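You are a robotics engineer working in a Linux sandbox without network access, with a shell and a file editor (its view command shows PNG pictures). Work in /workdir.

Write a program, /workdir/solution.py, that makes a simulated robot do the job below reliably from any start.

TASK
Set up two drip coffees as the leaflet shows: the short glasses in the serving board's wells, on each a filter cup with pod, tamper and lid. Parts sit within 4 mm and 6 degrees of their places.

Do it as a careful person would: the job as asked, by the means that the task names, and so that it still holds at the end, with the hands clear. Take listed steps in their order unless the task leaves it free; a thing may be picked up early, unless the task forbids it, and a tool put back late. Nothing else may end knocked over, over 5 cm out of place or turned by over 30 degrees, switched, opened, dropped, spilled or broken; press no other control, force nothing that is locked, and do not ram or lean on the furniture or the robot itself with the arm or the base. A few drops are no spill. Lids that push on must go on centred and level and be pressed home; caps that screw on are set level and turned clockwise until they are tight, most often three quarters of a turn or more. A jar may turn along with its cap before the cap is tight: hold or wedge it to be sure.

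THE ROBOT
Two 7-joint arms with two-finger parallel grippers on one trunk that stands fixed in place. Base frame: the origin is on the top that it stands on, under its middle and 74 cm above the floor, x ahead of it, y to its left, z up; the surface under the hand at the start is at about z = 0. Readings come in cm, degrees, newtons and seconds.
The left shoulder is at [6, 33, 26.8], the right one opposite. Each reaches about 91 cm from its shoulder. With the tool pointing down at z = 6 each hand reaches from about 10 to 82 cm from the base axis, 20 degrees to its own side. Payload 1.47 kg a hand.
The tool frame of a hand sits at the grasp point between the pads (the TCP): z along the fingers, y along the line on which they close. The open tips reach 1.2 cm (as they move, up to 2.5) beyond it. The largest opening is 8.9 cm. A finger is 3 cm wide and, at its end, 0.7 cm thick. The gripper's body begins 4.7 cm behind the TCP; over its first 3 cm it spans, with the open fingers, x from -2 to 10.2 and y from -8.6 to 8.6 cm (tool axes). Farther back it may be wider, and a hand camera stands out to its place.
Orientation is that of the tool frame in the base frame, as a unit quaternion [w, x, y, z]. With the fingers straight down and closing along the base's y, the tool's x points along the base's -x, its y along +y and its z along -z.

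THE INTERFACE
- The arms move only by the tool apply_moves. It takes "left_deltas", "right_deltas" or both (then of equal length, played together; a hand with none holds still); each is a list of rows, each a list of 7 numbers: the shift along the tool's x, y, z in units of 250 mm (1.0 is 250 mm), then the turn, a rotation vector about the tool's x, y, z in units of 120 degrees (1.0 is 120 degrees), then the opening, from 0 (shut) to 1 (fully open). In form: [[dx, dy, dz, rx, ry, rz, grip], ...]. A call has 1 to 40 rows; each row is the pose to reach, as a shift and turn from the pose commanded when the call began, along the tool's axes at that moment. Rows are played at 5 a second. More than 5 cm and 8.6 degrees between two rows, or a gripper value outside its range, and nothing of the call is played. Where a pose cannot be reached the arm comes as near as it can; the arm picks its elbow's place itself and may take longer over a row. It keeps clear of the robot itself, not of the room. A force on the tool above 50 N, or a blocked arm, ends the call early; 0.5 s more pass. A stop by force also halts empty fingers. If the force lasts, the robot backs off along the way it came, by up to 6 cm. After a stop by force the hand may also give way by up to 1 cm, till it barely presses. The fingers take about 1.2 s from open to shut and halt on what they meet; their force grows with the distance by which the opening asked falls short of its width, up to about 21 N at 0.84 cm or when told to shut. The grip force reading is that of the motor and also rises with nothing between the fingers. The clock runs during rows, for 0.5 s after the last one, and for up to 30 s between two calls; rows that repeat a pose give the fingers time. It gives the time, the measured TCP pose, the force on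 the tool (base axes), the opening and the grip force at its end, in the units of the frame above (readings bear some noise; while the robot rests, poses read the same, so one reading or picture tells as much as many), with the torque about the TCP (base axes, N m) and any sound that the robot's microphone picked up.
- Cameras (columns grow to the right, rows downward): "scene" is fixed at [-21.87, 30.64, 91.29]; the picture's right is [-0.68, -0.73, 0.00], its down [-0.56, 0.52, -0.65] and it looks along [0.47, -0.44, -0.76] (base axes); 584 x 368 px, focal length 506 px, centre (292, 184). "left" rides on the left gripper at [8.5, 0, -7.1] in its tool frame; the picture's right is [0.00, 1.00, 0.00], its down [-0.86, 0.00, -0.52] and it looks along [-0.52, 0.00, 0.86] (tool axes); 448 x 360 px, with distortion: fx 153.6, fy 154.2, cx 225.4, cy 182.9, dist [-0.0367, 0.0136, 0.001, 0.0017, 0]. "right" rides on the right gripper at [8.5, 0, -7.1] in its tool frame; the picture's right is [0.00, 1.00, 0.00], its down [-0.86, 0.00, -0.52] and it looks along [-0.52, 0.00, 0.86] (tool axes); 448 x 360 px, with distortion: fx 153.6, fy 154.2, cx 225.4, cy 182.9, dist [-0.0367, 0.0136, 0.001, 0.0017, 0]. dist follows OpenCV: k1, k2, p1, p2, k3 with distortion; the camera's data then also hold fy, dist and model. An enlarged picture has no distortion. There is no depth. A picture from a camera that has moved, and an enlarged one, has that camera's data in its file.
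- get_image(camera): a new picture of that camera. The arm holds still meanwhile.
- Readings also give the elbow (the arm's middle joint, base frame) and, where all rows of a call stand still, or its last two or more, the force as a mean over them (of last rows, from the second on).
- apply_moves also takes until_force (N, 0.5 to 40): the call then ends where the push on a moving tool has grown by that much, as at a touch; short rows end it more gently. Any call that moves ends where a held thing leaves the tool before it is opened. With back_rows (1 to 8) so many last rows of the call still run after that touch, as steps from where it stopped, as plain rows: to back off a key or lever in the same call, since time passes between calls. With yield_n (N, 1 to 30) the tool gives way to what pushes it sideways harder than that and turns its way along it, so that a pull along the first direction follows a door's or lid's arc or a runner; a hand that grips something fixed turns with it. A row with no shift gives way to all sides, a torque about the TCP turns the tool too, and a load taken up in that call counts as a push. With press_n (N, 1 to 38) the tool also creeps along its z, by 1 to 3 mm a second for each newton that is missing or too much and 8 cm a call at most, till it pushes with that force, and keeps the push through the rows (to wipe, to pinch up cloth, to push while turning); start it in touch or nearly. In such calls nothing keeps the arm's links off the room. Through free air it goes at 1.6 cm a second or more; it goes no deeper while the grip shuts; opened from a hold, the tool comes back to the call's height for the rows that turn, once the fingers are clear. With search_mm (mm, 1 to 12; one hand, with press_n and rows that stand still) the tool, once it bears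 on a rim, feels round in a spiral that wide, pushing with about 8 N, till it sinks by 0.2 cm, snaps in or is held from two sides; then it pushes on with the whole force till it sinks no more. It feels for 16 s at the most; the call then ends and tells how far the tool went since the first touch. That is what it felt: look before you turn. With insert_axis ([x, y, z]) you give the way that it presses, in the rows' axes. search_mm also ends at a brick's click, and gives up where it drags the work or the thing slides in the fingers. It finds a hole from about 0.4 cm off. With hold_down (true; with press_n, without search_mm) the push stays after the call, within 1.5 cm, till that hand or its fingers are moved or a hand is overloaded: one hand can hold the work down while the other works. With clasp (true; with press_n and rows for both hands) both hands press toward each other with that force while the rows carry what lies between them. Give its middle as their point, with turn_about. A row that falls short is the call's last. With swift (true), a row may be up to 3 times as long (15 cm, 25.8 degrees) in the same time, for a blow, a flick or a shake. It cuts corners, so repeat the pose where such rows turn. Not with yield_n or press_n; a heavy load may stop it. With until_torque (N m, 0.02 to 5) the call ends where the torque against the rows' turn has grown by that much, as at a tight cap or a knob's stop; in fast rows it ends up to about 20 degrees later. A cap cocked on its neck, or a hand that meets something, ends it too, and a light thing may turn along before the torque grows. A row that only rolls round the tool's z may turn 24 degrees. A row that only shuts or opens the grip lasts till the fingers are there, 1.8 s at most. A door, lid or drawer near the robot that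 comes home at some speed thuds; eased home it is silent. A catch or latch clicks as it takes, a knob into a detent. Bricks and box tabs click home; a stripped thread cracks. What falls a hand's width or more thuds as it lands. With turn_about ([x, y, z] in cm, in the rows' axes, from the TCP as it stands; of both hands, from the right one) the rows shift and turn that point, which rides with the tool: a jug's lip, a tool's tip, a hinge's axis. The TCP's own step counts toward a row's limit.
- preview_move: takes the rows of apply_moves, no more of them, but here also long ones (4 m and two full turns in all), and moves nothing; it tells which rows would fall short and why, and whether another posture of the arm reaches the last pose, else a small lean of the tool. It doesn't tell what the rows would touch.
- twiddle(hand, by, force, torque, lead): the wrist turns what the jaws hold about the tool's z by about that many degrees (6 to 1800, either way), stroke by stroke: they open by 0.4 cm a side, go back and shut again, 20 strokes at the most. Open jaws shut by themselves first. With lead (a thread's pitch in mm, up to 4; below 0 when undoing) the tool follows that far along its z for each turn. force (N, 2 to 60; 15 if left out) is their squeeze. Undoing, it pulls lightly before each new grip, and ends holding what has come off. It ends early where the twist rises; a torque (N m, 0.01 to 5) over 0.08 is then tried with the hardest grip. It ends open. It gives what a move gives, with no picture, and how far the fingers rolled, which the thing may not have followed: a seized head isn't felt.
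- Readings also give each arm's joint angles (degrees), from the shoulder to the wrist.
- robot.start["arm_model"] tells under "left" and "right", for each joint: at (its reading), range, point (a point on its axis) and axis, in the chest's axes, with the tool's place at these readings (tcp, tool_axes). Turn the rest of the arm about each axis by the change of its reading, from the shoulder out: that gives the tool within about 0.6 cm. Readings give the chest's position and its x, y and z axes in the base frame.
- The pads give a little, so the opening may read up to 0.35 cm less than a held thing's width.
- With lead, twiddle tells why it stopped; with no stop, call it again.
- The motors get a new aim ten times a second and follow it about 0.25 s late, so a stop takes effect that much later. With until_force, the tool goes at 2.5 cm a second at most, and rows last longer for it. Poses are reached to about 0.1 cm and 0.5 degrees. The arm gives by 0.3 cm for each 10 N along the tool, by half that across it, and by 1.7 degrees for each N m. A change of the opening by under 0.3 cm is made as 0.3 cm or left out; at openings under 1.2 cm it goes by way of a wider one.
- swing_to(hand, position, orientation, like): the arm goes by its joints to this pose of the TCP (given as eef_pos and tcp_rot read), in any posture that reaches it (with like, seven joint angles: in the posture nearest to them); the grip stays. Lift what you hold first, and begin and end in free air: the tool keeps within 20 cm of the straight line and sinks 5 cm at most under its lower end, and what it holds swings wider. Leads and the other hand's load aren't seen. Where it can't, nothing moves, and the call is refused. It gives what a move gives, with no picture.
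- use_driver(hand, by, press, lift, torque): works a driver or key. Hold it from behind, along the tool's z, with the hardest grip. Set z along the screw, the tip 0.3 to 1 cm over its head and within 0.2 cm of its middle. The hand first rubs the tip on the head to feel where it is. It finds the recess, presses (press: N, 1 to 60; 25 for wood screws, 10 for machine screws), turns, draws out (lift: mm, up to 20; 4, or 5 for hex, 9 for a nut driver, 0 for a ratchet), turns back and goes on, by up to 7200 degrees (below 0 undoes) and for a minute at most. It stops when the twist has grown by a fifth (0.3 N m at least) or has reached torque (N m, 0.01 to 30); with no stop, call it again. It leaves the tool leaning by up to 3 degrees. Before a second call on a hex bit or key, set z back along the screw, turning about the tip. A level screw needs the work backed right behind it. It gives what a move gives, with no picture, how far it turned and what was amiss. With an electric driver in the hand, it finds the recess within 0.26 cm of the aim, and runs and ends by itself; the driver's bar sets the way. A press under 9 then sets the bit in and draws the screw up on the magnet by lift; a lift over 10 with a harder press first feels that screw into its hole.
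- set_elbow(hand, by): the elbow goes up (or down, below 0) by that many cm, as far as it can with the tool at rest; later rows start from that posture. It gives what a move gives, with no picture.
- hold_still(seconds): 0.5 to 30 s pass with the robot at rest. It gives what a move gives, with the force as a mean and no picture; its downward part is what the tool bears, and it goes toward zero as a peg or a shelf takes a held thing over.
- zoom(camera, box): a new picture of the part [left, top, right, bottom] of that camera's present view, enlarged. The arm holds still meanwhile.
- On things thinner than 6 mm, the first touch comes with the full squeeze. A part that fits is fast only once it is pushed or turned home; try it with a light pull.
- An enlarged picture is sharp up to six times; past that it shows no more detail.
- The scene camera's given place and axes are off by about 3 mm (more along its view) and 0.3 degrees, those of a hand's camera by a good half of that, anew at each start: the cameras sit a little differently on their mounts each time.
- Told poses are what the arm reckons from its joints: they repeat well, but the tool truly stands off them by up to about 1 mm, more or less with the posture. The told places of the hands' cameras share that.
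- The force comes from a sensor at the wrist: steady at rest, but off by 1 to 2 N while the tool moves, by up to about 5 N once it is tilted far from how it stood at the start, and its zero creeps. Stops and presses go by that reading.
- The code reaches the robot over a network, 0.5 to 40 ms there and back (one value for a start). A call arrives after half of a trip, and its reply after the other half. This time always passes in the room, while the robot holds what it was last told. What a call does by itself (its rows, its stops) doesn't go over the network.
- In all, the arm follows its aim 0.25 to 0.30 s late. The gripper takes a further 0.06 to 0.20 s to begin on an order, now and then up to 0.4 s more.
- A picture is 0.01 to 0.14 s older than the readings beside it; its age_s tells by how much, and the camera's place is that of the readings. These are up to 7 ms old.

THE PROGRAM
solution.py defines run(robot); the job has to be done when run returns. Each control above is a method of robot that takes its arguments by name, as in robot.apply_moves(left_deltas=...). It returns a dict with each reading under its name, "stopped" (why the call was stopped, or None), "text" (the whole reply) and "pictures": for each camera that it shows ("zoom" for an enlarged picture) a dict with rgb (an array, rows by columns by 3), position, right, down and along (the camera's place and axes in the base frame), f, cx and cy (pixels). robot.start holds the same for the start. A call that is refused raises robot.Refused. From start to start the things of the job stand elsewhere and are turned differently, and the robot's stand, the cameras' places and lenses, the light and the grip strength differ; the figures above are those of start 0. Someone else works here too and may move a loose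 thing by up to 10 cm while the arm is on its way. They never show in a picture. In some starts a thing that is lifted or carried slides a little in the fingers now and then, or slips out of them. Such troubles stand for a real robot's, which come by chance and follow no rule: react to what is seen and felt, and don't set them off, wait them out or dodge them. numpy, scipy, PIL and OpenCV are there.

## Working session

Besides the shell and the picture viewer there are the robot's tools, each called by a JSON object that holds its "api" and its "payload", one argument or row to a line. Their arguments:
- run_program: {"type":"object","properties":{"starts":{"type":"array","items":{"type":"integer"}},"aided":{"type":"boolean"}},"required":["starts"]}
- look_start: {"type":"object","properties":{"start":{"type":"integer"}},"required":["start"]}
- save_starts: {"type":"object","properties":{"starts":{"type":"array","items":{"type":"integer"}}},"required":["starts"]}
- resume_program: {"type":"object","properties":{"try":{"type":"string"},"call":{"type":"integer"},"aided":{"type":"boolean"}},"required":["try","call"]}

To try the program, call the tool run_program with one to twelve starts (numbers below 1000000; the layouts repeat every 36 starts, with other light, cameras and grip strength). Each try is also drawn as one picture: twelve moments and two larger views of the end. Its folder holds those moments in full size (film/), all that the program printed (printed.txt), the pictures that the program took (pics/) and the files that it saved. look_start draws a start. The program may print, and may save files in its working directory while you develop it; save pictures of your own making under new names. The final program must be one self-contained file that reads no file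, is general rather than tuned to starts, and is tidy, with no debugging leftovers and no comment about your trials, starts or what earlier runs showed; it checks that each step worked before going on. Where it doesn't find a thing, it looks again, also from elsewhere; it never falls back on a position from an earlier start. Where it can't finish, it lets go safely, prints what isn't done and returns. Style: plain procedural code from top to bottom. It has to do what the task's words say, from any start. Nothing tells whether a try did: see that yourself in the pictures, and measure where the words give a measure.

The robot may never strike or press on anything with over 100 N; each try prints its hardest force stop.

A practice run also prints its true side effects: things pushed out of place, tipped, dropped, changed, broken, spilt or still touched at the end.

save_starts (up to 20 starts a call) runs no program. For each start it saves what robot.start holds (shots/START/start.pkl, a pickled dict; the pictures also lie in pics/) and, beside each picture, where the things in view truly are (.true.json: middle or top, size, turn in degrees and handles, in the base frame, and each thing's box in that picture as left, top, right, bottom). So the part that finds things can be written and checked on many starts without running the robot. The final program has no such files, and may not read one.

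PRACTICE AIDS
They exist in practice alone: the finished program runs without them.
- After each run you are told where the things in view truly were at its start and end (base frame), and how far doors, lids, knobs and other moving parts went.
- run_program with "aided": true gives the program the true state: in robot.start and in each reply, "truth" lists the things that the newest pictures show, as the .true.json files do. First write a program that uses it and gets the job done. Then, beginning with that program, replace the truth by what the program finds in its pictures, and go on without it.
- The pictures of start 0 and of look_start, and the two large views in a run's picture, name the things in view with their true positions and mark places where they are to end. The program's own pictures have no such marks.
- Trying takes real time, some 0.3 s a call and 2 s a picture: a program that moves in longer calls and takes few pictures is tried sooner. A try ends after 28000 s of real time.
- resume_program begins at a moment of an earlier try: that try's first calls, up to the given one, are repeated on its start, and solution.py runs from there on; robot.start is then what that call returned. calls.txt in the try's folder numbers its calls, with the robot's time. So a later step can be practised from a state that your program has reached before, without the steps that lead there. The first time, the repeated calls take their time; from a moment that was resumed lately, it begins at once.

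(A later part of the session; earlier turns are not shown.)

```bash
cd /workdir && ls && wc -l dev/*.py && cat build.sh && cat dev/p1_base.py dev/p6_handle.py
```

```text
__pycache__
build.sh
dev
dev.log
pics
runs
shots
solution.py
start0
tmp
   26 dev/drop.py
   41 dev/kin.py
  102 dev/p1_base.py
  192 dev/p2_arm.py
  153 dev/p3_move.py
  381 dev/p4_see.py
  142 dev/p5_survey.py
  335 dev/p6_handle.py
   66 dev/wrap.py
   48 dev/xlib.py
 1486 total
#!/bin/bash
cd /workdir; cat dev/p[0-9]_*.py dev/wrap.py > solution.py
if [ -n "$1" ]; then echo "$1" >> solution.py; cat dev/drop.py >> solution.py; fi
python3 -m py_compile solution.py
"""Sets up two drip coffees: glasses in the board's wells, then filter cups, pods, tampers and lids.

Lengths are in cm, angles in degrees, and places in the base frame unless said otherwise.
"""
import cv2
import numpy as np
from scipy.sparse.csgraph import dijkstra
from scipy.spatial.distance import cdist
from scipy.spatial.transform import Rotation

HANDS = ("left", "right")
STEPS = ("glass", "cup", "pod", "tamper", "lid")
UP = np.array([0.0, 0.0, 1.0])

# Heights count from a part's underside.
#   gape, squeeze, width: the opening on the way to the part, the one asked to hold it, and the one then read
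#   pinch, bite: the height at which it is held, and how far the finger tips reach beyond that
#   floor: the lowest that a finger tip may come
#   seat: the height of its underside over the table in the finished coffee
#   entry, into: how far above its seat it meets the rim that it goes into, and whose rim that is
#   tilt: the most that the fingers may lean while they set it in
PARTS = {
    "glass": dict(radius=3.0, height=7.8, gape=8.4, squeeze=0.0, width=5.9, pinch=7.0, bite=1.8, floor=3.0,
                  seat=1.2, entry=1.2, into="well", tilt=50),
    "cup": dict(radius=4.2, height=5.8, gape=8.4, squeeze=0.0, width=5.85, pinch=5.0, bite=1.8, floor=2.0,
                seat=8.4, entry=0.6, into="glass", tilt=50),
    "pod": dict(radius=2.35, height=1.6, gape=6.8, squeeze=4.1, width=4.45, pinch=1.4, bite=0.9, floor=0.25,
                seat=9.2, entry=5.0, into="cup", tilt=15),
    "tamper": dict(radius=2.4, height=2.9, gape=4.0, squeeze=0.0, width=1.36, pinch=2.2, bite=0.7, floor=0.6,
                   seat=10.8, entry=3.4, into="cup", tilt=15),
    "lid": dict(radius=3.1, height=3.0, gape=4.2, squeeze=0.0, width=1.56, pinch=2.4, bite=0.7, floor=1.35,
                seat=13.5, entry=0.7, into="cup", tilt=50),
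}
SOFT_POD_WIDTH = 4.62
BOARD_HALF = np.array([12.5, 5.8])
BOARD_TOP = 2.4
WELL_OFFSET = 6.2
LEAFLET_HALF_WIDTH, LEAFLET_RUN, LEAFLET_DEPTH, LEAFLET_TOP = 21.0, 13.45, 19.3, 26.5
FULL_OPENING = 8.87

READINGS = {}  # the robot's latest readings
ARMS = {}  # for each hand: its kinematics, its camera, the opening asked and what it holds
WORLD = {}  # what has been seen: table, wall, leaflet, board, loose parts and the two stacks


def unit(v):
    return v / np.linalg.norm(v, axis=-1, keepdims=True)


def heading(yaw):
    """The level unit vector(s) at this angle from the base's x."""
    a = np.radians(yaw)
    return np.stack([np.cos(a), np.sin(a), 0 * a], -1)


def bearing(v):
    return np.degrees(np.arctan2(v[..., 1], v[..., 0]))


def wrap(angle):
    return (angle + 180) % 360 - 180


def apart(a, b):
    """The distance between places as seen from above."""
    return np.linalg.norm((a - b)[..., :2], axis=-1)


def lean_of(axis):
    """The angle between an axis and the vertical."""
    return np.degrees(np.arccos(np.clip(axis @ UP, -1, 1)))


def tool_axes(yaw, tilt=0.0):
    """Fingers down, the camera looking toward yaw, and the fingers swung that way by tilt."""
    angles = np.stack(np.broadcast_arrays(yaw, 180.0 - np.asarray(tilt)), -1)
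    return Rotation.from_euler("ZY", angles, degrees=True).as_matrix()


def leaning(lean, toward):
    """The unit vector(s) that lean by this angle from the vertical, toward a bearing."""
    lean = np.radians(lean)[..., None]
    return np.sin(lean) * heading(toward) + np.cos(lean) * UP


def tip_reach(opening):
    """How far the finger tips stand beyond the TCP: their links swing as they close."""
    return np.sqrt(5.5**2 - (3.55 - (FULL_OPENING - opening) / 2) ** 2) - 3.0


def note(reply):
    READINGS.update(reply)
    return reply


def tool_pose(hand):
    w, x, y, z = READINGS[hand + "_tcp_rot"]
    return np.array(READINGS[hand + "_eef_pos"]), Rotation.from_quat([x, y, z, w]).as_matrix()


def posture(hand):
    return np.array(READINGS[hand + "_joint angles"])


# ---------------------------------------------------------------- taking a part and setting it down

YAWS = np.arange(0.0, 360, 7.5)
TILTS = (0, -12, 12, -24, 24, -35, -46, 46, -55, -65, -75, 65, -86, 86, -104, 104, -125, 125)
STANDING_TILTS = (-80, 50)  # held with a tilt beyond these, a part cannot be stood on the table
ASIDE = 8.3  # how far a held part stands off its goal for the camera to see that goal
RELAY_COST = 20.0  # what it counts against a way that the part has to be set down and taken anew


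def planned_grip(kind, tilt):
    """An upright part's base and axis in the tool frame, when it is taken with the fingers leaning by tilt."""
    part, axis = PARTS[kind], UP @ tool_axes(0.0, tilt)
    bite = part["bite"] if abs(tilt) < 70 else min(part["bite"], 0.9)
    height = max(part["pinch"], part["floor"] - bite * axis[2] + 1.5 * abs(axis[0]))
    return dict(kind=kind, base=UP * (tip_reach(part["width"]) - bite) - height * axis, axis=axis)


def tilt_of(grip):
    return np.degrees(np.arctan2(-grip["axis"][0], -grip["axis"][2]))


def can_stand(grip):
    return STANDING_TILTS[0] < tilt_of(grip) < STANDING_TILTS[1]


def turn_onto(axis, goal):
    """The smallest turn that takes one unit vector to another."""
    k = np.cross(np.eye(3), np.cross(axis, goal))
    return np.eye(3) + k + k @ k / (1 + axis @ goal)


def tips_below(axes, opening):
    """How far the lowest corner of the finger tips lies below the TCP."""
    return np.abs(axes[..., 2, :]) @ [1.5, opening / 2 + 0.7, tip_reach(opening)]


def approach(hand, grip, base, skip, aside=0.0, axis=UP):
    """The best way down to where the gripped part has this base and axis: its cost, first posture and lift.

    A way down to a stack begins aside of it, and is made with the part in the hand.
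    """
    part, axes = PARTS[grip["kind"]], turn_onto(UP, axis) @ tool_axes(YAWS, tilt_of(grip))
    low = base - axes @ grip["base"]
    usable = (axes[:, 2, 2] < -0.2) & (np.abs(axes[:, 2, 1]) < 0.15) & (low[:, 2] > tips_below(axes, part["width"]) + 0.1)
    if apart(base, ARMS[hand]["point"][0]) > 95 or not usable.any():
        return np.inf, None, 0.0
    axes, low = axes[usable], low[usable]
    lift = max(tallest() + 1.5 - base[2], part["entry"] + 3.5 if aside else 6.0)
    path = [low + UP * lift + heading(YAWS[usable]) * aside, low + UP * lift, low + UP * (part["entry"] if aside and part["into"] == "cup" else 0)]
    q, cost = rate(hand, path[not aside:], axes, part["gape"], grip if aside else None, skip)
    cost += 20 * np.abs(axes[:, 2, 1]) + 4 * shunned(hand, q, 25) + 12 * shunned(hand, q, 5)
    return cost.min() + abs(tilt_of(grip)) / 12, q[cost.argmin()], lift


def seat_of(stack, kind):
    return wells()[stack is WORLD["stacks"][1]] + UP * PARTS[kind]["seat"]


def way_in(hand, grip):
    """The best stack for a gripped part, with the way to it: cost, first posture, lift and stack."""
    kind, ways = grip["kind"], [(np.inf, None, 0.0, None)]
    if abs(tilt_of(grip)) <= PARTS[kind]["tilt"]:
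        ways += [(*approach(hand, grip, seat_of(stack, kind), stack, ASIDE), stack) for stack in lacking(kind)]
    return min(ways, key=lambda way: way[0])


def best_taker(kind):
    """The hand and grip that are best for setting in a part of this kind, after the cost of doing so."""
    takers = [(hand, planned_grip(kind, tilt)) for hand in HANDS for tilt in TILTS[:3]]
    return min(((way_in(*taker)[0], *taker) for taker in takers), key=lambda way: way[0])


def choose(kind):
    """Which part to take next and how: the hand, the part, the grip and the posture over it; None if there is no way."""
    best, choice, by_relay = np.inf, None, best_taker(kind)[0] + RELAY_COST
    for tilt in TILTS:
        if best < 3 + abs(tilt) / 6:
            break
        grip = planned_grip(kind, tilt)
        for hand in HANDS:
            ways = [(*approach(hand, grip, part["at"], part, axis=part["axis"]), part) for part in loose(kind)[:len(lacking(kind))]]
            cost, q, _, part = min(ways, key=lambda way: way[0])
            if cost < best:
                cost += min(way_in(hand, grip)[0], by_relay) + (0 if can_stand(grip) else 2 * RELAY_COST)
            if cost < best:
                best, choice = cost, (hand, part, grip, q)
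    dbg('choose', kind, best, *((choice[0], choice[1]['at'], int(round(tilt_of(choice[2]))), choice[3].round()) if choice else ()))
    return choice


def inspect(robot, hand, kind, base, axis=UP, shift=0.4, tilt=4.0, squash=np.eye(3)):
    """Takes a close picture of a thing and measures it: its base and axis, or None if it is not there."""
    radius, height = np.max(RINGS[kind], 0)
    picture = take_of(robot, hand, base + axis * height / 2, 2 * radius + height / 2 + 2 + 3 * shift)
    found, direction, match = measure(picture, kind, base, axis, shift, tilt, squash)
    SPY.mark(kind, base, axis, found, direction, match)
    return (found, direction) if match > 0.3 else None


def check_grip(robot, hand):
    """Measures how the part sits in the fingers now; False if it is gone."""
    if not gripping(hand):
        return False
    grip, (tcp, axes) = ARMS[hand]["load"], tool_pose(hand)
    kind, base, axis = grip["kind"], tcp + axes @ grip["base"], axes @ grip["axis"]
    narrowed = max(1 - READINGS[hand + "_opening"] / SOFT_POD_WIDTH, 0) if kind == "pod" else 0
    squash = np.eye(3) - narrowed * np.outer(axes[:, 1], axes[:, 1])
    seen = inspect(robot, hand, kind, base, axis, 0.35, 3.5, squash) or inspect(robot, hand, kind, base, axis, 0.9, 14.0, squash)
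    if not seen:
        return False
    grip["base"] = (seen[0] - tcp) @ axes
    if PARTS[kind]["height"] * np.linalg.norm(seen[1] - axis) > 0.3:
        grip["axis"] = unit(seen[1] @ axes * [1, 0, 1])
    dbg('   grip', grip['base'], 'tilt', float(tilt_of(grip)))
    return True


def let_go(robot, hand, opening, height):
    ARMS[hand]["load"] = None
    move(robot, hand, opening=opening)
    rise(robot, hand, height)


def grasp(robot, hand, grip, base, axes, top):
    """From just above a part: goes down round it, closes and goes up to the height top; False if it has no hold."""
    if not move(robot, hand, base - axes @ grip["base"], axes, step=0.4, feel=5):
        ARMS[hand]["load"] = dict(grip)
        move(robot, hand)
        if gripping(hand):
            rise(robot, hand, top)
            return True
    let_go(robot, hand, ARMS[hand]["opening"], top)
    return False


def pick(robot, hand, planned, grip, q):
    """Goes to a loose part, makes sure that it is there and at rest, and lifts it."""
    kind = planned["kind"]
    gape = PARTS[kind]["gape"]
    if ARMS[hand]["opening"] != gape:
        move(robot, hand, opening=gape)
    if not travel(robot, hand, q):
        return False
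    forget(planned)
    WORLD["lost"], (tcp, axes) = planned["at"], tool_pose(hand)
    picture = take_of(robot, hand, bulk(planned)[0], 19)
    record(sightings(picture))
    if planned["score"] <= DOUBTFUL and missing([kind], DOUBTFUL):
        record_fallen([picture], kind)
    part = next((p for p in loose(kind) if apart(p["at"], planned["at"]) < 1.5 and p["axis"] @ planned["axis"] > 0.96), None)
    if not part:
        return False
    base, axes = part["at"], turn_onto(planned["axis"], part["axis"]) @ axes
    low = base - axes @ grip["base"]
    if clearance(hand, solve(hand, q, low, axes[None])[0], gape, None, part, False) < 0.1:
        return False
    move(robot, hand, low * [1, 1, 0] + UP * (max(tallest(), bulk(part)[2]) + 1 + tips_below(axes, gape)), axes, step=1.5)
    forget(part)
    if part["axis"] is UP:
        seen = inspect(robot, hand, kind, base, tilt=2.0)
        if not seen or apart(seen[0], base) > 0.8:
            rise(robot, hand, tcp[2])
            return False
        base = seen[0] * [1, 1, 0]
    return grasp(robot, hand, grip, base, axes, tcp[2])


def held_over(hand, base, axis=UP):
    """The tool pose that gives the held part this base and axis."""
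    grip, axes = ARMS[hand]["load"], tool_pose(hand)[1]
    axes = turn_onto(axes @ grip["axis"], axis) @ axes
    return base - axes @ grip["base"], axes


def lower(robot, hand, base, beyond, axis=UP):
    """Lowers the held part toward a place, and beyond it, until it bears; returns how far short of the place it stopped."""
    tcp, axes = held_over(hand, base, axis)
    move(robot, hand, tcp - UP * beyond, axes, step=0.1, feel=2.5)
    dbg('   lowered, short by', float(tool_pose(hand)[0][2] - tcp[2]), 'off', (tool_pose(hand)[0] - tcp)[:2])
    return tool_pose(hand)[0][2] - tcp[2]


def insert(robot, hand, seat):
    """Lowers the held part into its seat, trying a little to each side where it hangs on the rim; False if it does not go in."""
    kind = ARMS[hand]["load"]["kind"]
    rim = seat + UP * PARTS[kind]["entry"]
    for aside in [np.zeros(3), *0.15 * heading(np.array([0.0, 180, 90, 270]))]:
        move(robot, hand, *held_over(hand, rim + aside + UP * 0.8), step=1.5)
        if not check_grip(robot, hand):
            break
        move(robot, hand, *held_over(hand, rim + aside + UP * 0.8))
        if kind == "pod":  # the fingers do not fit into the cup beside it, so it is let go just inside the rim
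            short = lower(robot, hand, rim + aside - UP * 0.3, 0.0)
        else:
            short = lower(robot, hand, seat + aside, 0.4)
        if short < (0.27 if kind in ("cup", "pod", "lid") else 0.5):
            return True
        rise(robot, hand, held_over(hand, rim)[0][2] + 0.8)
    return False


def set_in(robot, hand, stack, q, lift):
    """Sets the held part in its stack, checks by eye that it sits right, and takes it again if it does not."""
    kind = ARMS[hand]["load"]["kind"]
    part, seat = PARTS[kind], seat_of(stack, kind)
    under = seat * [1, 1, 0] + UP * (BOARD_TOP if kind == "glass" else PARTS[part["into"]]["seat"])
    if not (travel(robot, hand, q) and gripping(hand)):
        return False
    seen = inspect(robot, hand, part["into"], under, tilt=1.0) or inspect(robot, hand, part["into"], under, shift=(1, 1, 0.3), tilt=1.0)
    if not seen:
        ARMS[hand]["shunned"].append(q)
        find_board(robot)
        return False
    view, seat = tool_pose(hand), seat + seen[0] - under
    aim = seat - 0.3 * stack["offset"]
    move(robot, hand, *held_over(hand, aim + UP * lift))
    top = tool_pose(hand)[0][2]
    for slack in (0.0, 0.03, 0.06, 0.06, np.inf):
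        if not insert(robot, hand, aim) and gripping(hand):
            rise(robot, hand, top)
            return False
        grip, axes = ARMS[hand]["load"], tool_pose(hand)[1]
        let_go(robot, hand, part["width"] + (0.7 if kind == "tamper" else 1.8), top)
        move(robot, hand, *view)
        seen = inspect(robot, hand, kind, seat) or inspect(robot, hand, kind, seat + UP * 0.5, shift=0.8, tilt=12.0)
        if not seen:
            return False
        offset = (seen[0] - seat) * [1, 1, 0] + stack["offset"]
        dbg('PLACED', kind, 'rel', seen[0] - seat, 'abs', offset[:2], 'lean', float(lean_of(seen[1])))
        if kind == "pod" or max(np.linalg.norm(offset) - (0.22 if kind in ("glass", "cup") else 0.32), lean_of(seen[1]) - 4) < slack:
            break
        aim = aim - 0.12 * unit(offset)
        base = seen[0] + (seen[1] - UP) * part["pinch"]
        move(robot, hand, (base - axes @ grip["base"]) * [1, 1, 0] + UP * top, axes)
        if not grasp(robot, hand, grip, base, axes, top):
            break
    if np.linalg.norm(offset) > 0.4 or lean_of(seen[1]) > 6:
        print(f"Not done well: a {kind} sits {np.linalg.norm(offset):.1f} cm off its place and leans by {lean_of(seen[1]):.0f} degrees.")
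    stack["parts"].append(kind)
    if kind in ("glass", "cup"):
        stack["offset"] = offset
    return True


def set_down(robot, hand, onward=True):
    """Sets the held part on a free spot of the table; with onward, on one from which a hand can take it to a stack.

    A part that cannot be stood up from this grip is laid there, where it is easier to get at.
    """
    grip, (tcp, axes) = ARMS[hand]["load"], tool_pose(hand)
    kind, spots, stands = grip["kind"], table_spots(), can_stand(grip)
    rest = np.array([[0, 0, 0 if stands else LYING.get(kind, 0), bearing(axes @ grip["axis"])]])
    _, taker, next_grip = best_taker(kind)
    free = room_gap(spots + UP, grip) - PARTS[kind]["radius"]
    awkward = apart(spots, tcp) / 8 + 3 * np.maximum(9 - free, 0)
    for h, radius in [(hand, 46 + abs(tilt_of(grip)) / 2 * stands)] + [(taker, 46)] * onward:
        awkward += np.maximum(np.abs(apart(spots, ARMS[h]["point"][0]) - radius) - 9, 0)
    usable = np.flatnonzero((free > 2.5) & on_table(spots, 8) & (apart(spots, np.zeros(3)) > 18))
    ways = []
    for spot in spots[usable[np.argsort(awkward[usable])[:30]]]:
        (base,), (axis,) = ([spot], [UP]) if stands else settled(kind, rest + [*spot, 0])
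        cost, q, _ = approach(hand, grip, base, grip, axis=axis)
        ways.append((cost + (approach(taker, next_grip, spot, grip)[0] if onward and cost < 20 else 0), q, base, axis))
        if ways[-1][0] < 2.5 + abs(tilt_of(grip)) / 12:
            break
    for cost, q, base, axis in sorted(ways, key=lambda way: way[0])[:3]:
        if np.isfinite(cost) and gripping(hand) and travel(robot, hand, q):
            top = tool_pose(hand)[0][2]
            dbg('RELAY', base, axis, cost)
            move(robot, hand, *held_over(hand, base + UP * 1.5, axis), step=1.5)
            check_grip(robot, hand)
            lower(robot, hand, base, 0.9, axis)
            let_go(robot, hand, PARTS[kind]["gape"], top)
            record([dict(kind=kind, at=base, axis=axis, score=1.5 if stands else DOUBTFUL)])
            return True
    return False


def deliver(robot, hand):
    """Takes the held part to a stack, or else to a spot on the way there; the hand is empty afterward."""
    kind = ARMS[hand]["load"]["kind"]
    for _ in range(5):
        if not check_grip(robot, hand):
            break
        cost, q, lift, stack = way_in(hand, ARMS[hand]["load"])
        direct = cost < RELAY_COST or cost < best_taker(kind)[0] + RELAY_COST
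        if set_in(robot, hand, stack, q, lift) if direct else set_down(robot, hand):
            return
    if gripping(hand) and set_down(robot, hand, onward=False):
        return
    WORLD["lost"] = tool_pose(hand)[0]
    dbg('LOST', kind, WORLD['lost'], gripping(hand))
    SPY.dump(robot, hand)
    if gripping(hand):
        lower(robot, hand, WORLD["lost"] * [1, 1, 0], 0.9)
    let_go(robot, hand, PARTS[kind]["gape"], WORLD["lost"][2])


def do_step(robot, kind):
    """Gives both stacks their part of this kind; False if that fails."""
    for _ in range(12):
        if missing([kind]):
            search(robot, [kind])
        choice = loose(kind) and choose(kind)
        if not choice:
            break
        hand, _, _, q = choice
        if pick(robot, *choice):
            deliver(robot, hand)
        else:
            ARMS[hand]["shunned"].append(q)
        if not lacking(kind):
            return True
    return False


def run(robot):
    note(robot.start)
    load_arms(robot.start)
    WORLD.update(table=None, wall=None, leaflet=None, board=None, lost=None, loose=[],
                 stacks=[dict(parts=[], offset=np.zeros(3)) for _ in range(2)])
    if not look_around(robot) or not (WORLD["board"] or find_board(robot)):
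        print("Nothing is done: the leaflet or the board was not found.")
        return
    search(robot, STEPS)
    for kind in STEPS:
        if not do_step(robot, kind):
            break
    for hand in HANDS:
        park(robot, hand)
    missing = [f"{len(lacking(kind))} x {kind}" for kind in STEPS if lacking(kind)]
    print("Not set in: " + ", ".join(missing) if missing else "All parts of both coffees are set in.")
    SPY.judge(robot)
```

```bash
cd /workdir && cat dev/p2_arm.py dev/p3_move.py
```

```text
# ---------------------------------------------------------------- the arms and the room around them


def chain(*balls, step=4.0):
    """Balls (x, y, z, radius) strung along a polyline."""
    balls = np.array(balls, float)
    runs = [np.linspace(a, b, int(np.ceil(np.linalg.norm(a[:3] - b[:3]) / step)), endpoint=False)
            for a, b in zip(balls, balls[1:])]
    return np.vstack(runs + [balls[-1]])


# The left arm's links from its shoulder, with all joints at zero; the right arm is its mirror image.
LINKS = [
    chain((0, 0, -21, 5), (0, 0, -12, 5)),
    chain((0, 0, -8, 5), (0, 1, 0, 5.2)),
    chain((0, -7, 0, 5), (0, -7, 11, 5), (0, 0, 11, 5), (0, 0, 19, 4.6)),
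    chain((0, 0, 23, 4.6), (5.25, -2, 29.3, 4.8)),
    chain((5.25, 7.5, 29.3, 4.8), (-2.5, 7.5, 37.5, 4.8), (-2.5, 0, 38, 4.6), (-2.5, 0, 44, 4.4)),
    chain((-2.5, 0, 47, 4.4), (-2.5, 6, 58, 3.6), (-2.5, 5.5, 63.5, 4.2)),
    chain((-2.5, 0, 63.5, 4.6), (-10.1, 0, 63, 4.6), (-10.1, 0, 71, 4.4)),
]
MAST = np.vstack([chain((0, 0, 2, 5.5), (0, 0, 6, 5.3)), chain((4, 0, 10.5, 3.4), (-8, 0, 10.5, 3.4), step=2),
                  chain((-2, 0, 14, 2.5), (-16, 0, 72, 2.5)), [(-13, 0, 75, 7)]])


def load_arms(start):
    """Takes each arm's joint axes from the robot's own model and sets them to the zero posture."""
    chest = np.array(start["chest position"])
    for hand in HANDS:
        model = start["arm_model"][hand]
        arm = ARMS[hand] = dict(point=np.array(model["point"]) + chest, axis=unit(np.array(model["axis"])),
                                tcp=np.array(model["tcp"]) + chest, axes=np.array(model["tool_axes"]).T,
                                limits=np.array(model["range"]).T, opening=FULL_OPENING, load=None, out=False, shunned=[],
                                rest=posture(hand), lens=start["pictures"][hand])
        tcp, axes, points, directions, _ = forward(hand, -np.array(model["at"]))
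        arm.update(tcp=tcp[0], axes=axes[0], point=points[0], axis=directions[0])
        mirror = [1, 1 if hand == "left" else -1, 1, 1]
        arm["links"] = [link * mirror + [*arm["point"][0], 0] for link in LINKS]


def forward(hand, q):
    """For postures q: the TCP, the tool's axes, the joints' points and axes, and the links' frames."""
    arm, q = ARMS[hand], np.radians(np.atleast_2d(q))
    turn, shift = np.tile(np.eye(3), (len(q), 1, 1)), np.zeros((len(q), 3))
    points, directions, frames = [], [], []
    for point, axis, angle in zip(arm["point"], arm["axis"], q.T[..., None, None]):
        frames.append((turn, shift))
        points.append(turn @ point + shift)
        directions.append(turn @ axis)
        k = np.cross(np.eye(3), axis)
        turn = turn @ (np.eye(3) + np.sin(angle) * k + (1 - np.cos(angle)) * (k @ k))
        shift = points[-1] - turn @ point
    return turn @ arm["tcp"] + shift, turn @ arm["axes"], np.stack(points, 1), np.stack(directions, 1), frames


def solve(hand, q, tcp, axes, rounds=25):
    """The postures nearest to q that give these tool poses, and whether each one does."""
    low, high = ARMS[hand]["limits"] + [[3, 3, 3, 18, 3, 45, 3], [-3, -3, -3, -3, -3, -3, -3]]
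    q = np.atleast_2d(q)
    for _ in range(rounds):
        now, now_axes, points, directions, _ = forward(hand, q)
        twist = Rotation.from_matrix(axes @ now_axes.transpose(0, 2, 1)).as_rotvec()
        miss = np.hstack([tcp - now, 20 * twist])
        if np.abs(miss).max() < 0.01:
            break
        jac = np.concatenate([np.cross(directions, now[:, None] - points), 20 * directions], 2)
        step = np.degrees(jac @ np.linalg.solve(jac.transpose(0, 2, 1) @ jac + 0.5 * np.eye(6), miss[..., None]))[..., 0]
        q = np.clip(q + step * 25 / np.maximum(25, np.abs(step).max(1, keepdims=True)), low, high)
    return q, np.linalg.norm(miss, axis=1) < 0.06


def plain_posture(hand, tcp, axes):
    """A first guess for these tool poses: the elbow up and the whole arm in one upright plane."""
    arm = ARMS[hand]
    sense = arm["axis"][0, 2]
    azimuth = bearing(np.atleast_2d(tcp) - arm["point"][0])
    roll = wrap(bearing(np.atleast_2d(axes[..., 1])) + 90 - azimuth)
    q = np.tile([0.0, -10, 0, 130, 0, 55, 0], (len(roll), 1))
    q[:, 0], q[:, 6] = sense * azimuth, np.clip(-sense * roll, -170, 170)
    return q


def hand_balls(opening, load=None):
    """The gripper, its camera and what it holds, as balls in the tool frame."""
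    y, tip = opening / 2, tip_reach(opening)
    balls = [chain((0, 0, -14, 4.8), (0, 0, -10, 4.6)), chain((0, -2.5, -8, 3.3), (0, 2.5, -8, 3.3), step=2.5),
             chain((5, 0, -11.5, 1.5), (7.5, 0, -9.5, 1.8), step=2), [(8.9, 0, -7.8, 3.0)]]
    for side in (-1, 1):
        balls.append(chain((0, side * 5, -8, 2.2), (0, side * (y + 2.2), tip - 5.6, 2.1), step=2))
        balls.append(chain((0, side * (y + 0.9), tip - 3.4, 1.3), (0, side * (y + 0.6), tip - 1.4, 0.9), step=1))
        balls += [chain((x, side * (y + 0.35), tip - 3, 0.55), (x, side * (y + 0.35), tip - 0.5, 0.55), step=1.3)
                  for x in (-1.05, 1.05)]
    if load:
        part = PARTS[load["kind"]]
        rim = circle(load["base"], load["axis"], part["radius"] - 0.5, 0.5, 10)[0]
        balls.append(np.hstack([rim, np.full((len(rim), 1), 0.5)]))
        balls.append([(*(load["base"] + load["axis"] * part["height"] / 2), min(2.8, part["height"] / 2))])
    return np.vstack(balls)


def circle(base, axis, radius, height, count):
    """Points on a ring round the axis (or each of the axes), and the ring's direction at them."""
    u = unit(np.cross(axis, [0.6, 0.8, 1e-6]))[..., None, :]
    v = np.cross(axis[..., None, :], u)
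    a = np.linspace(0, 2 * np.pi, count, endpoint=False)[:, None]
    centre = (base + axis * height)[..., None, :]
    return centre + radius * (u * np.cos(a) + v * np.sin(a)), v * np.cos(a) - u * np.sin(a)


def arm_balls(hand, q, opening, load=None):
    """For postures q: each link's balls and then the hand's, as (centres, radii)."""
    tcp, axes, _, _, frames = forward(hand, q)
    shapes = ARMS[hand]["links"] + [hand_balls(opening, load)]
    return [(shape[:, :3] @ turn.transpose(0, 2, 1) + shift[:, None], shape[:, 3])
            for shape, (turn, shift) in zip(shapes, frames + [(axes, tcp)])]


def joined(balls):
    return np.concatenate([c for c, _ in balls], 1), np.concatenate([r for _, r in balls])


def outside(*gaps):
    """The distance from a solid, given the distances from its faces."""
    gaps = np.stack(np.broadcast_arrays(*gaps))
    return np.linalg.norm(np.maximum(gaps, 0), axis=0) + np.minimum(gaps.max(0), 0)


def in_frame(thing, points):
    """Points along, across and above a thing that stands on the table."""
    d = points - thing["at"]
    return d @ heading(thing["yaw"]), d @ heading(thing["yaw"] + 90), d[..., 2]


def wells():
    board = WORLD["board"]
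    return [board["at"] + side * WELL_OFFSET * heading(board["yaw"]) for side in (-1, 1)]


def bulk(part):
    """An upright cylinder round a loose part: its middle, its radius and the height of its top."""
    radius, half = PARTS[part["kind"]]["radius"], part["axis"] * PARTS[part["kind"]]["height"] / 2
    middle = part["at"] + half
    return middle, np.hypot(radius, apart(half, 0)), middle[2] + abs(half[2]) + radius * apart(part["axis"], 0)


def tallest():
    return max([bulk(part)[2] for part in WORLD["loose"]], default=0.0)


def room_gap(points, skip=None):
    """The distance of points from the wall and from all that stands on the table, but for the part or stack to skip.

    With none to skip the arm is only passing, and the tallest loose part counts everywhere, since it may be moved.
    """
    gaps = [points[..., 2] - tallest() if skip is None else np.full(points.shape[:-1], 50.0)]
    if WORLD["wall"]:
        gaps.append(-in_frame(WORLD["wall"], points)[0] - 1.5)
    if WORLD["leaflet"]:
        back, side, z = in_frame(WORLD["leaflet"], points)
        face = (z * LEAFLET_RUN - back * LEAFLET_TOP) / np.hypot(LEAFLET_RUN, LEAFLET_TOP)
        gaps.append(outside(np.maximum(face, z - LEAFLET_TOP), back - LEAFLET_DEPTH, np.abs(side) - LEAFLET_HALF_WIDTH) - 0.8)
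    pillars = [bulk(part) for part in WORLD["loose"] if part is not skip]
    if WORLD["board"]:
        x, y, z = in_frame(WORLD["board"], points)
        if skip is None or "kind" in skip:
            gaps.append(outside(np.abs(x) - BOARD_HALF[0], np.abs(y) - BOARD_HALF[1], z - BOARD_TOP))
        for well, stack in zip(wells(), WORLD["stacks"]):
            if stack is not skip:
                pillars += [(well, PARTS[k]["radius"], PARTS[k]["seat"] + PARTS[k]["height"]) for k in stack["parts"]]
    for at, radius, top in pillars:
        gaps.append(outside(apart(points, at) - radius, points[..., 2] - top))
    return np.min(gaps, 0)


def clearance(hand, q, opening, load=None, skip=None, swinging=True):
    """For postures q, the least gap to the room, the mast, the other arm and the arm's own foot.

    Swings by the joints need more room from the robot itself than straight moves do.
    """
    balls = arm_balls(hand, q, opening, load)
    centres, radii = joined(balls[2:])
    above_table = np.where(radii > 1.4, centres[..., 2] - 0.5, 50)
    gap = (np.minimum(room_gap(centres, skip), above_table) - radii).min(1)
    other = HANDS[hand == "left"]
    other_centres, other_radii = joined(arm_balls(other, ARMS[other]["rest"], FULL_OPENING))
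    fixed = np.vstack([MAST, np.column_stack([other_centres[0], other_radii])])
    others = (cdist(centres.reshape(-1, 3), fixed[:, :3]) - fixed[:, 3]).min(1).reshape(centres.shape[:2]) - radii
    (foot, foot_radii), (wrist, wrist_radii) = joined(balls[:3]), joined(balls[5:])
    own = np.linalg.norm(wrist[:, :, None] - foot[:, None], axis=-1) - wrist_radii[:, None] - foot_radii
    return np.minimum(gap, np.minimum(others.min(1), own.min((1, 2)) - 0.6) - (2.1 if swinging else 0.4))


# ---------------------------------------------------------------- moving


def rate(hand, path, axes, opening, load=None, skip=None):
    """Rates candidate paths of the TCP: the postures at their first points, and a cost (inf if out of the question)."""
    q, ok = solve(hand, plain_posture(hand, path[0], axes), path[0], axes, 35)
    first, cost, gap = q.copy(), np.zeros(len(q)), np.full(len(q), 50.0)
    for k, tcp in enumerate(path):
        live = np.flatnonzero(ok)
        if not len(live):
            break
        q[live], ok[live] = solve(hand, q[live], tcp[live], axes[live])
        gap[live] = np.minimum(gap[live], clearance(hand, q[live], opening, load, skip, k == 0))
        strain = (np.abs(q[:, 2]) + np.abs(q[:, 4])) / 30 + np.maximum(45 - q[:, 3], 0) / 12 + np.maximum(q[:, 3] - 172, 0) / 3
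        cost = np.maximum(cost, strain + np.abs(q[:, 6]) / 150 + np.maximum(np.abs(q[:, 6]) - 150, 0) / 8)
    return first, np.where(ok & (gap > 0.3), cost + 2 * np.maximum(2.5 - gap, 0) ** 2, np.inf)


def move(robot, hand, tcp=None, axes=None, opening=None, step=2.5, feel=None):
    """Goes straight to a pose; with feel, a push of that many newtons ends it. Returns why it stopped early, if it did."""
    now, now_axes = tool_pose(hand)
    if opening is not None:
        ARMS[hand]["opening"] = opening
    shift = np.zeros(3) if tcp is None else (tcp - now) @ now_axes
    turn = np.zeros(3) if axes is None else Rotation.from_matrix(now_axes.T @ axes).as_rotvec(degrees=True)
    count = int(np.clip(np.ceil(max(np.linalg.norm(shift) / step, np.linalg.norm(turn) / 6)), 1, 40))
    load = ARMS[hand]["load"]
    grip = (PARTS[load["kind"]]["squeeze"] if load else ARMS[hand]["opening"]) / FULL_OPENING
    rows = [[*(shift * k / count / 25).tolist(), *(turn * k / count / 120).tolist(), float(grip)] for k in range(1, count + 1)]
    guard = {"until_force": feel} if feel else {}
    return note(robot.apply_moves(**{hand + "_deltas": rows}, **guard))["stopped"]


def rise(robot, hand, height):
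    move(robot, hand, tool_pose(hand)[0] * [1, 1, 0] + UP * height, step=1.5)


def swing(robot, hand, goal):
    """Goes to a posture by the joints, in stages short enough to stay on that line; False if refused or cut short."""
    start = posture(hand)
    if np.abs(goal - start).max() < 0.5:
        return True
    for q in np.linspace(start, goal, int(np.abs(goal - start)[:4].max() / 65) + 2)[1:]:
        (tcp,), (axes,) = forward(hand, q)[:2]
        x, y, z, w = Rotation.from_matrix(axes).as_quat().tolist()
        try:
            reply = robot.swing_to(hand=hand, position=tcp.tolist(), orientation=[w, x, y, z], like=q.tolist())
        except robot.Refused:
            return False
        if note(reply)["stopped"]:
            return False
    return True


def waypoints(hand, q):
    """Postures like q with the TCP higher, nearer to or farther from the arm's foot, or a little way round it."""
    (tcp,), axes = forward(hand, q)[:2]
    foot = ARMS[hand]["point"][0] * [1, 1, 0]
    radius, azimuth = apart(tcp, foot), bearing(tcp - foot)
    goals = [foot + heading(azimuth) * r + UP * z for r in (radius, radius - 7, 30, 44, 58)
             for z in (tcp[2] + 3, tcp[2] + 9, 28, 36, 45) if z > tcp[2]]
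    goals += [tcp + heading(azimuth + side) * 10 + UP * z for side in (-90, 90) for z in (0.5, 6)]
    found, ok = solve(hand, np.tile(q, (len(goals), 1)), np.array(goals), axes)
    return found[ok]


def route(hand, goal, margin):
    """The shortest chain of postures to the goal that keeps this margin, or as much of it as its ends allow."""
    arm, start = ARMS[hand], posture(hand)
    ends = forward(hand, [start, goal])[0]
    end_gaps = clearance(hand, [start, goal], arm["opening"], arm["load"])

    def clear(q):
        needed = np.minimum((end_gaps - 0.15 + 0.05 * cdist(forward(hand, q)[0], ends)).min(1), margin)
        return clearance(hand, q, arm["opening"], arm["load"]) >= needed

    def blocked(a, b):
        q = np.linspace(a, b, int(np.abs(b - a).max() / 2.5) + 4)
        return not (clear(q[2::5]).all() and clear(q).all())

    if not blocked(start, goal):
        return [goal]
    stops = np.vstack([waypoints(hand, q) for q in (start, (start + goal) / 2, goal)])
    stops = np.vstack([start, goal, stops[clear(stops) & ~shunned(hand, stops, 4)]])
    length, passed = cdist(stops[:, :6], stops[:, :6]) + 25, set()
    for _ in range(500):
        following = dijkstra(length, indices=1, return_predecessors=True)[1]
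        at, way = 0, []
        while at != 1:
            if following[at] < 0:
                return None
            if (at, following[at]) not in passed and blocked(stops[at], stops[following[at]]):
                length[at, following[at]] = length[following[at], at] = np.inf
                break
            passed.add((at, following[at]))
            at = following[at]
            way.append(stops[at])
        else:
            return way
    return None


def shunned(hand, q, within):
    """Which of these postures are like one that has failed before."""
    return (cdist(q, np.reshape(ARMS[hand]["shunned"], (-1, 7)), "chebyshev") < within).any(1)


def travel(robot, hand, goal):
    """Takes the hand to a posture, after the other arm has gone to rest; False if it does not get there."""
    arm, other = ARMS[hand], HANDS[hand == "left"]
    if ARMS[other]["out"]:
        park(robot, other)
    arm["out"] = True
    for _ in range(3):
        way = route(hand, goal, 2.0) or route(hand, goal, 0.6)
        failed = next((q for q in way or [] if not swing(robot, hand, q)), None if way else goal)
        if failed is None:
            return True
        dbg('NOROUTE' if not way else 'SWINGFAIL', hand, posture(hand).round(), goal.round(), clearance(hand, [posture(hand), goal], arm["opening"], arm["load"]))
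        if arm["load"] and not gripping(hand):
            break
        arm["shunned"].append(failed)
        if failed is goal:
            break
    return False


def gripping(hand):
    """Whether the fingers press on something about as wide as the part that they are to hold."""
    load = ARMS[hand]["load"]
    fits = load and abs(READINGS[hand + "_opening"] - PARTS[load["kind"]]["width"]) < 0.6
    return bool(fits and READINGS[hand + "_finger_force"] > 1.5)


def high_poses(hand, radii, height, tilt):
    """Poses all round the arm's foot with the camera outward: TCPs, axes, postures and costs."""
    azimuth, radius = (a.ravel() for a in np.meshgrid(np.arange(-100.0, 101, 10), radii))
    tcp = ARMS[hand]["point"][0] * [1, 1, 0] + heading(azimuth) * radius[:, None] + UP * height
    axes = tool_axes(azimuth + 180, tilt)
    return tcp, axes, *rate(hand, [tcp], axes, FULL_OPENING)


def park(robot, hand):
    """Sends the arm to wait high, drawn in and on its own side, as far as the wall allows."""
    tcp, _, q, cost = high_poses(hand, (24.0, 30.0, 36.0, 44.0), 38, 0)
    cost += np.linalg.norm(tcp[:, :2] - [24, 50 if hand == "left" else -50], axis=1) / 8
    for _ in range(4):
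        best = np.argmin(cost + 5 * shunned(hand, q, 15))
        if np.isinf(cost[best]) or travel(robot, hand, q[best]):
            break
    ARMS[hand].update(rest=posture(hand), out=False)
```

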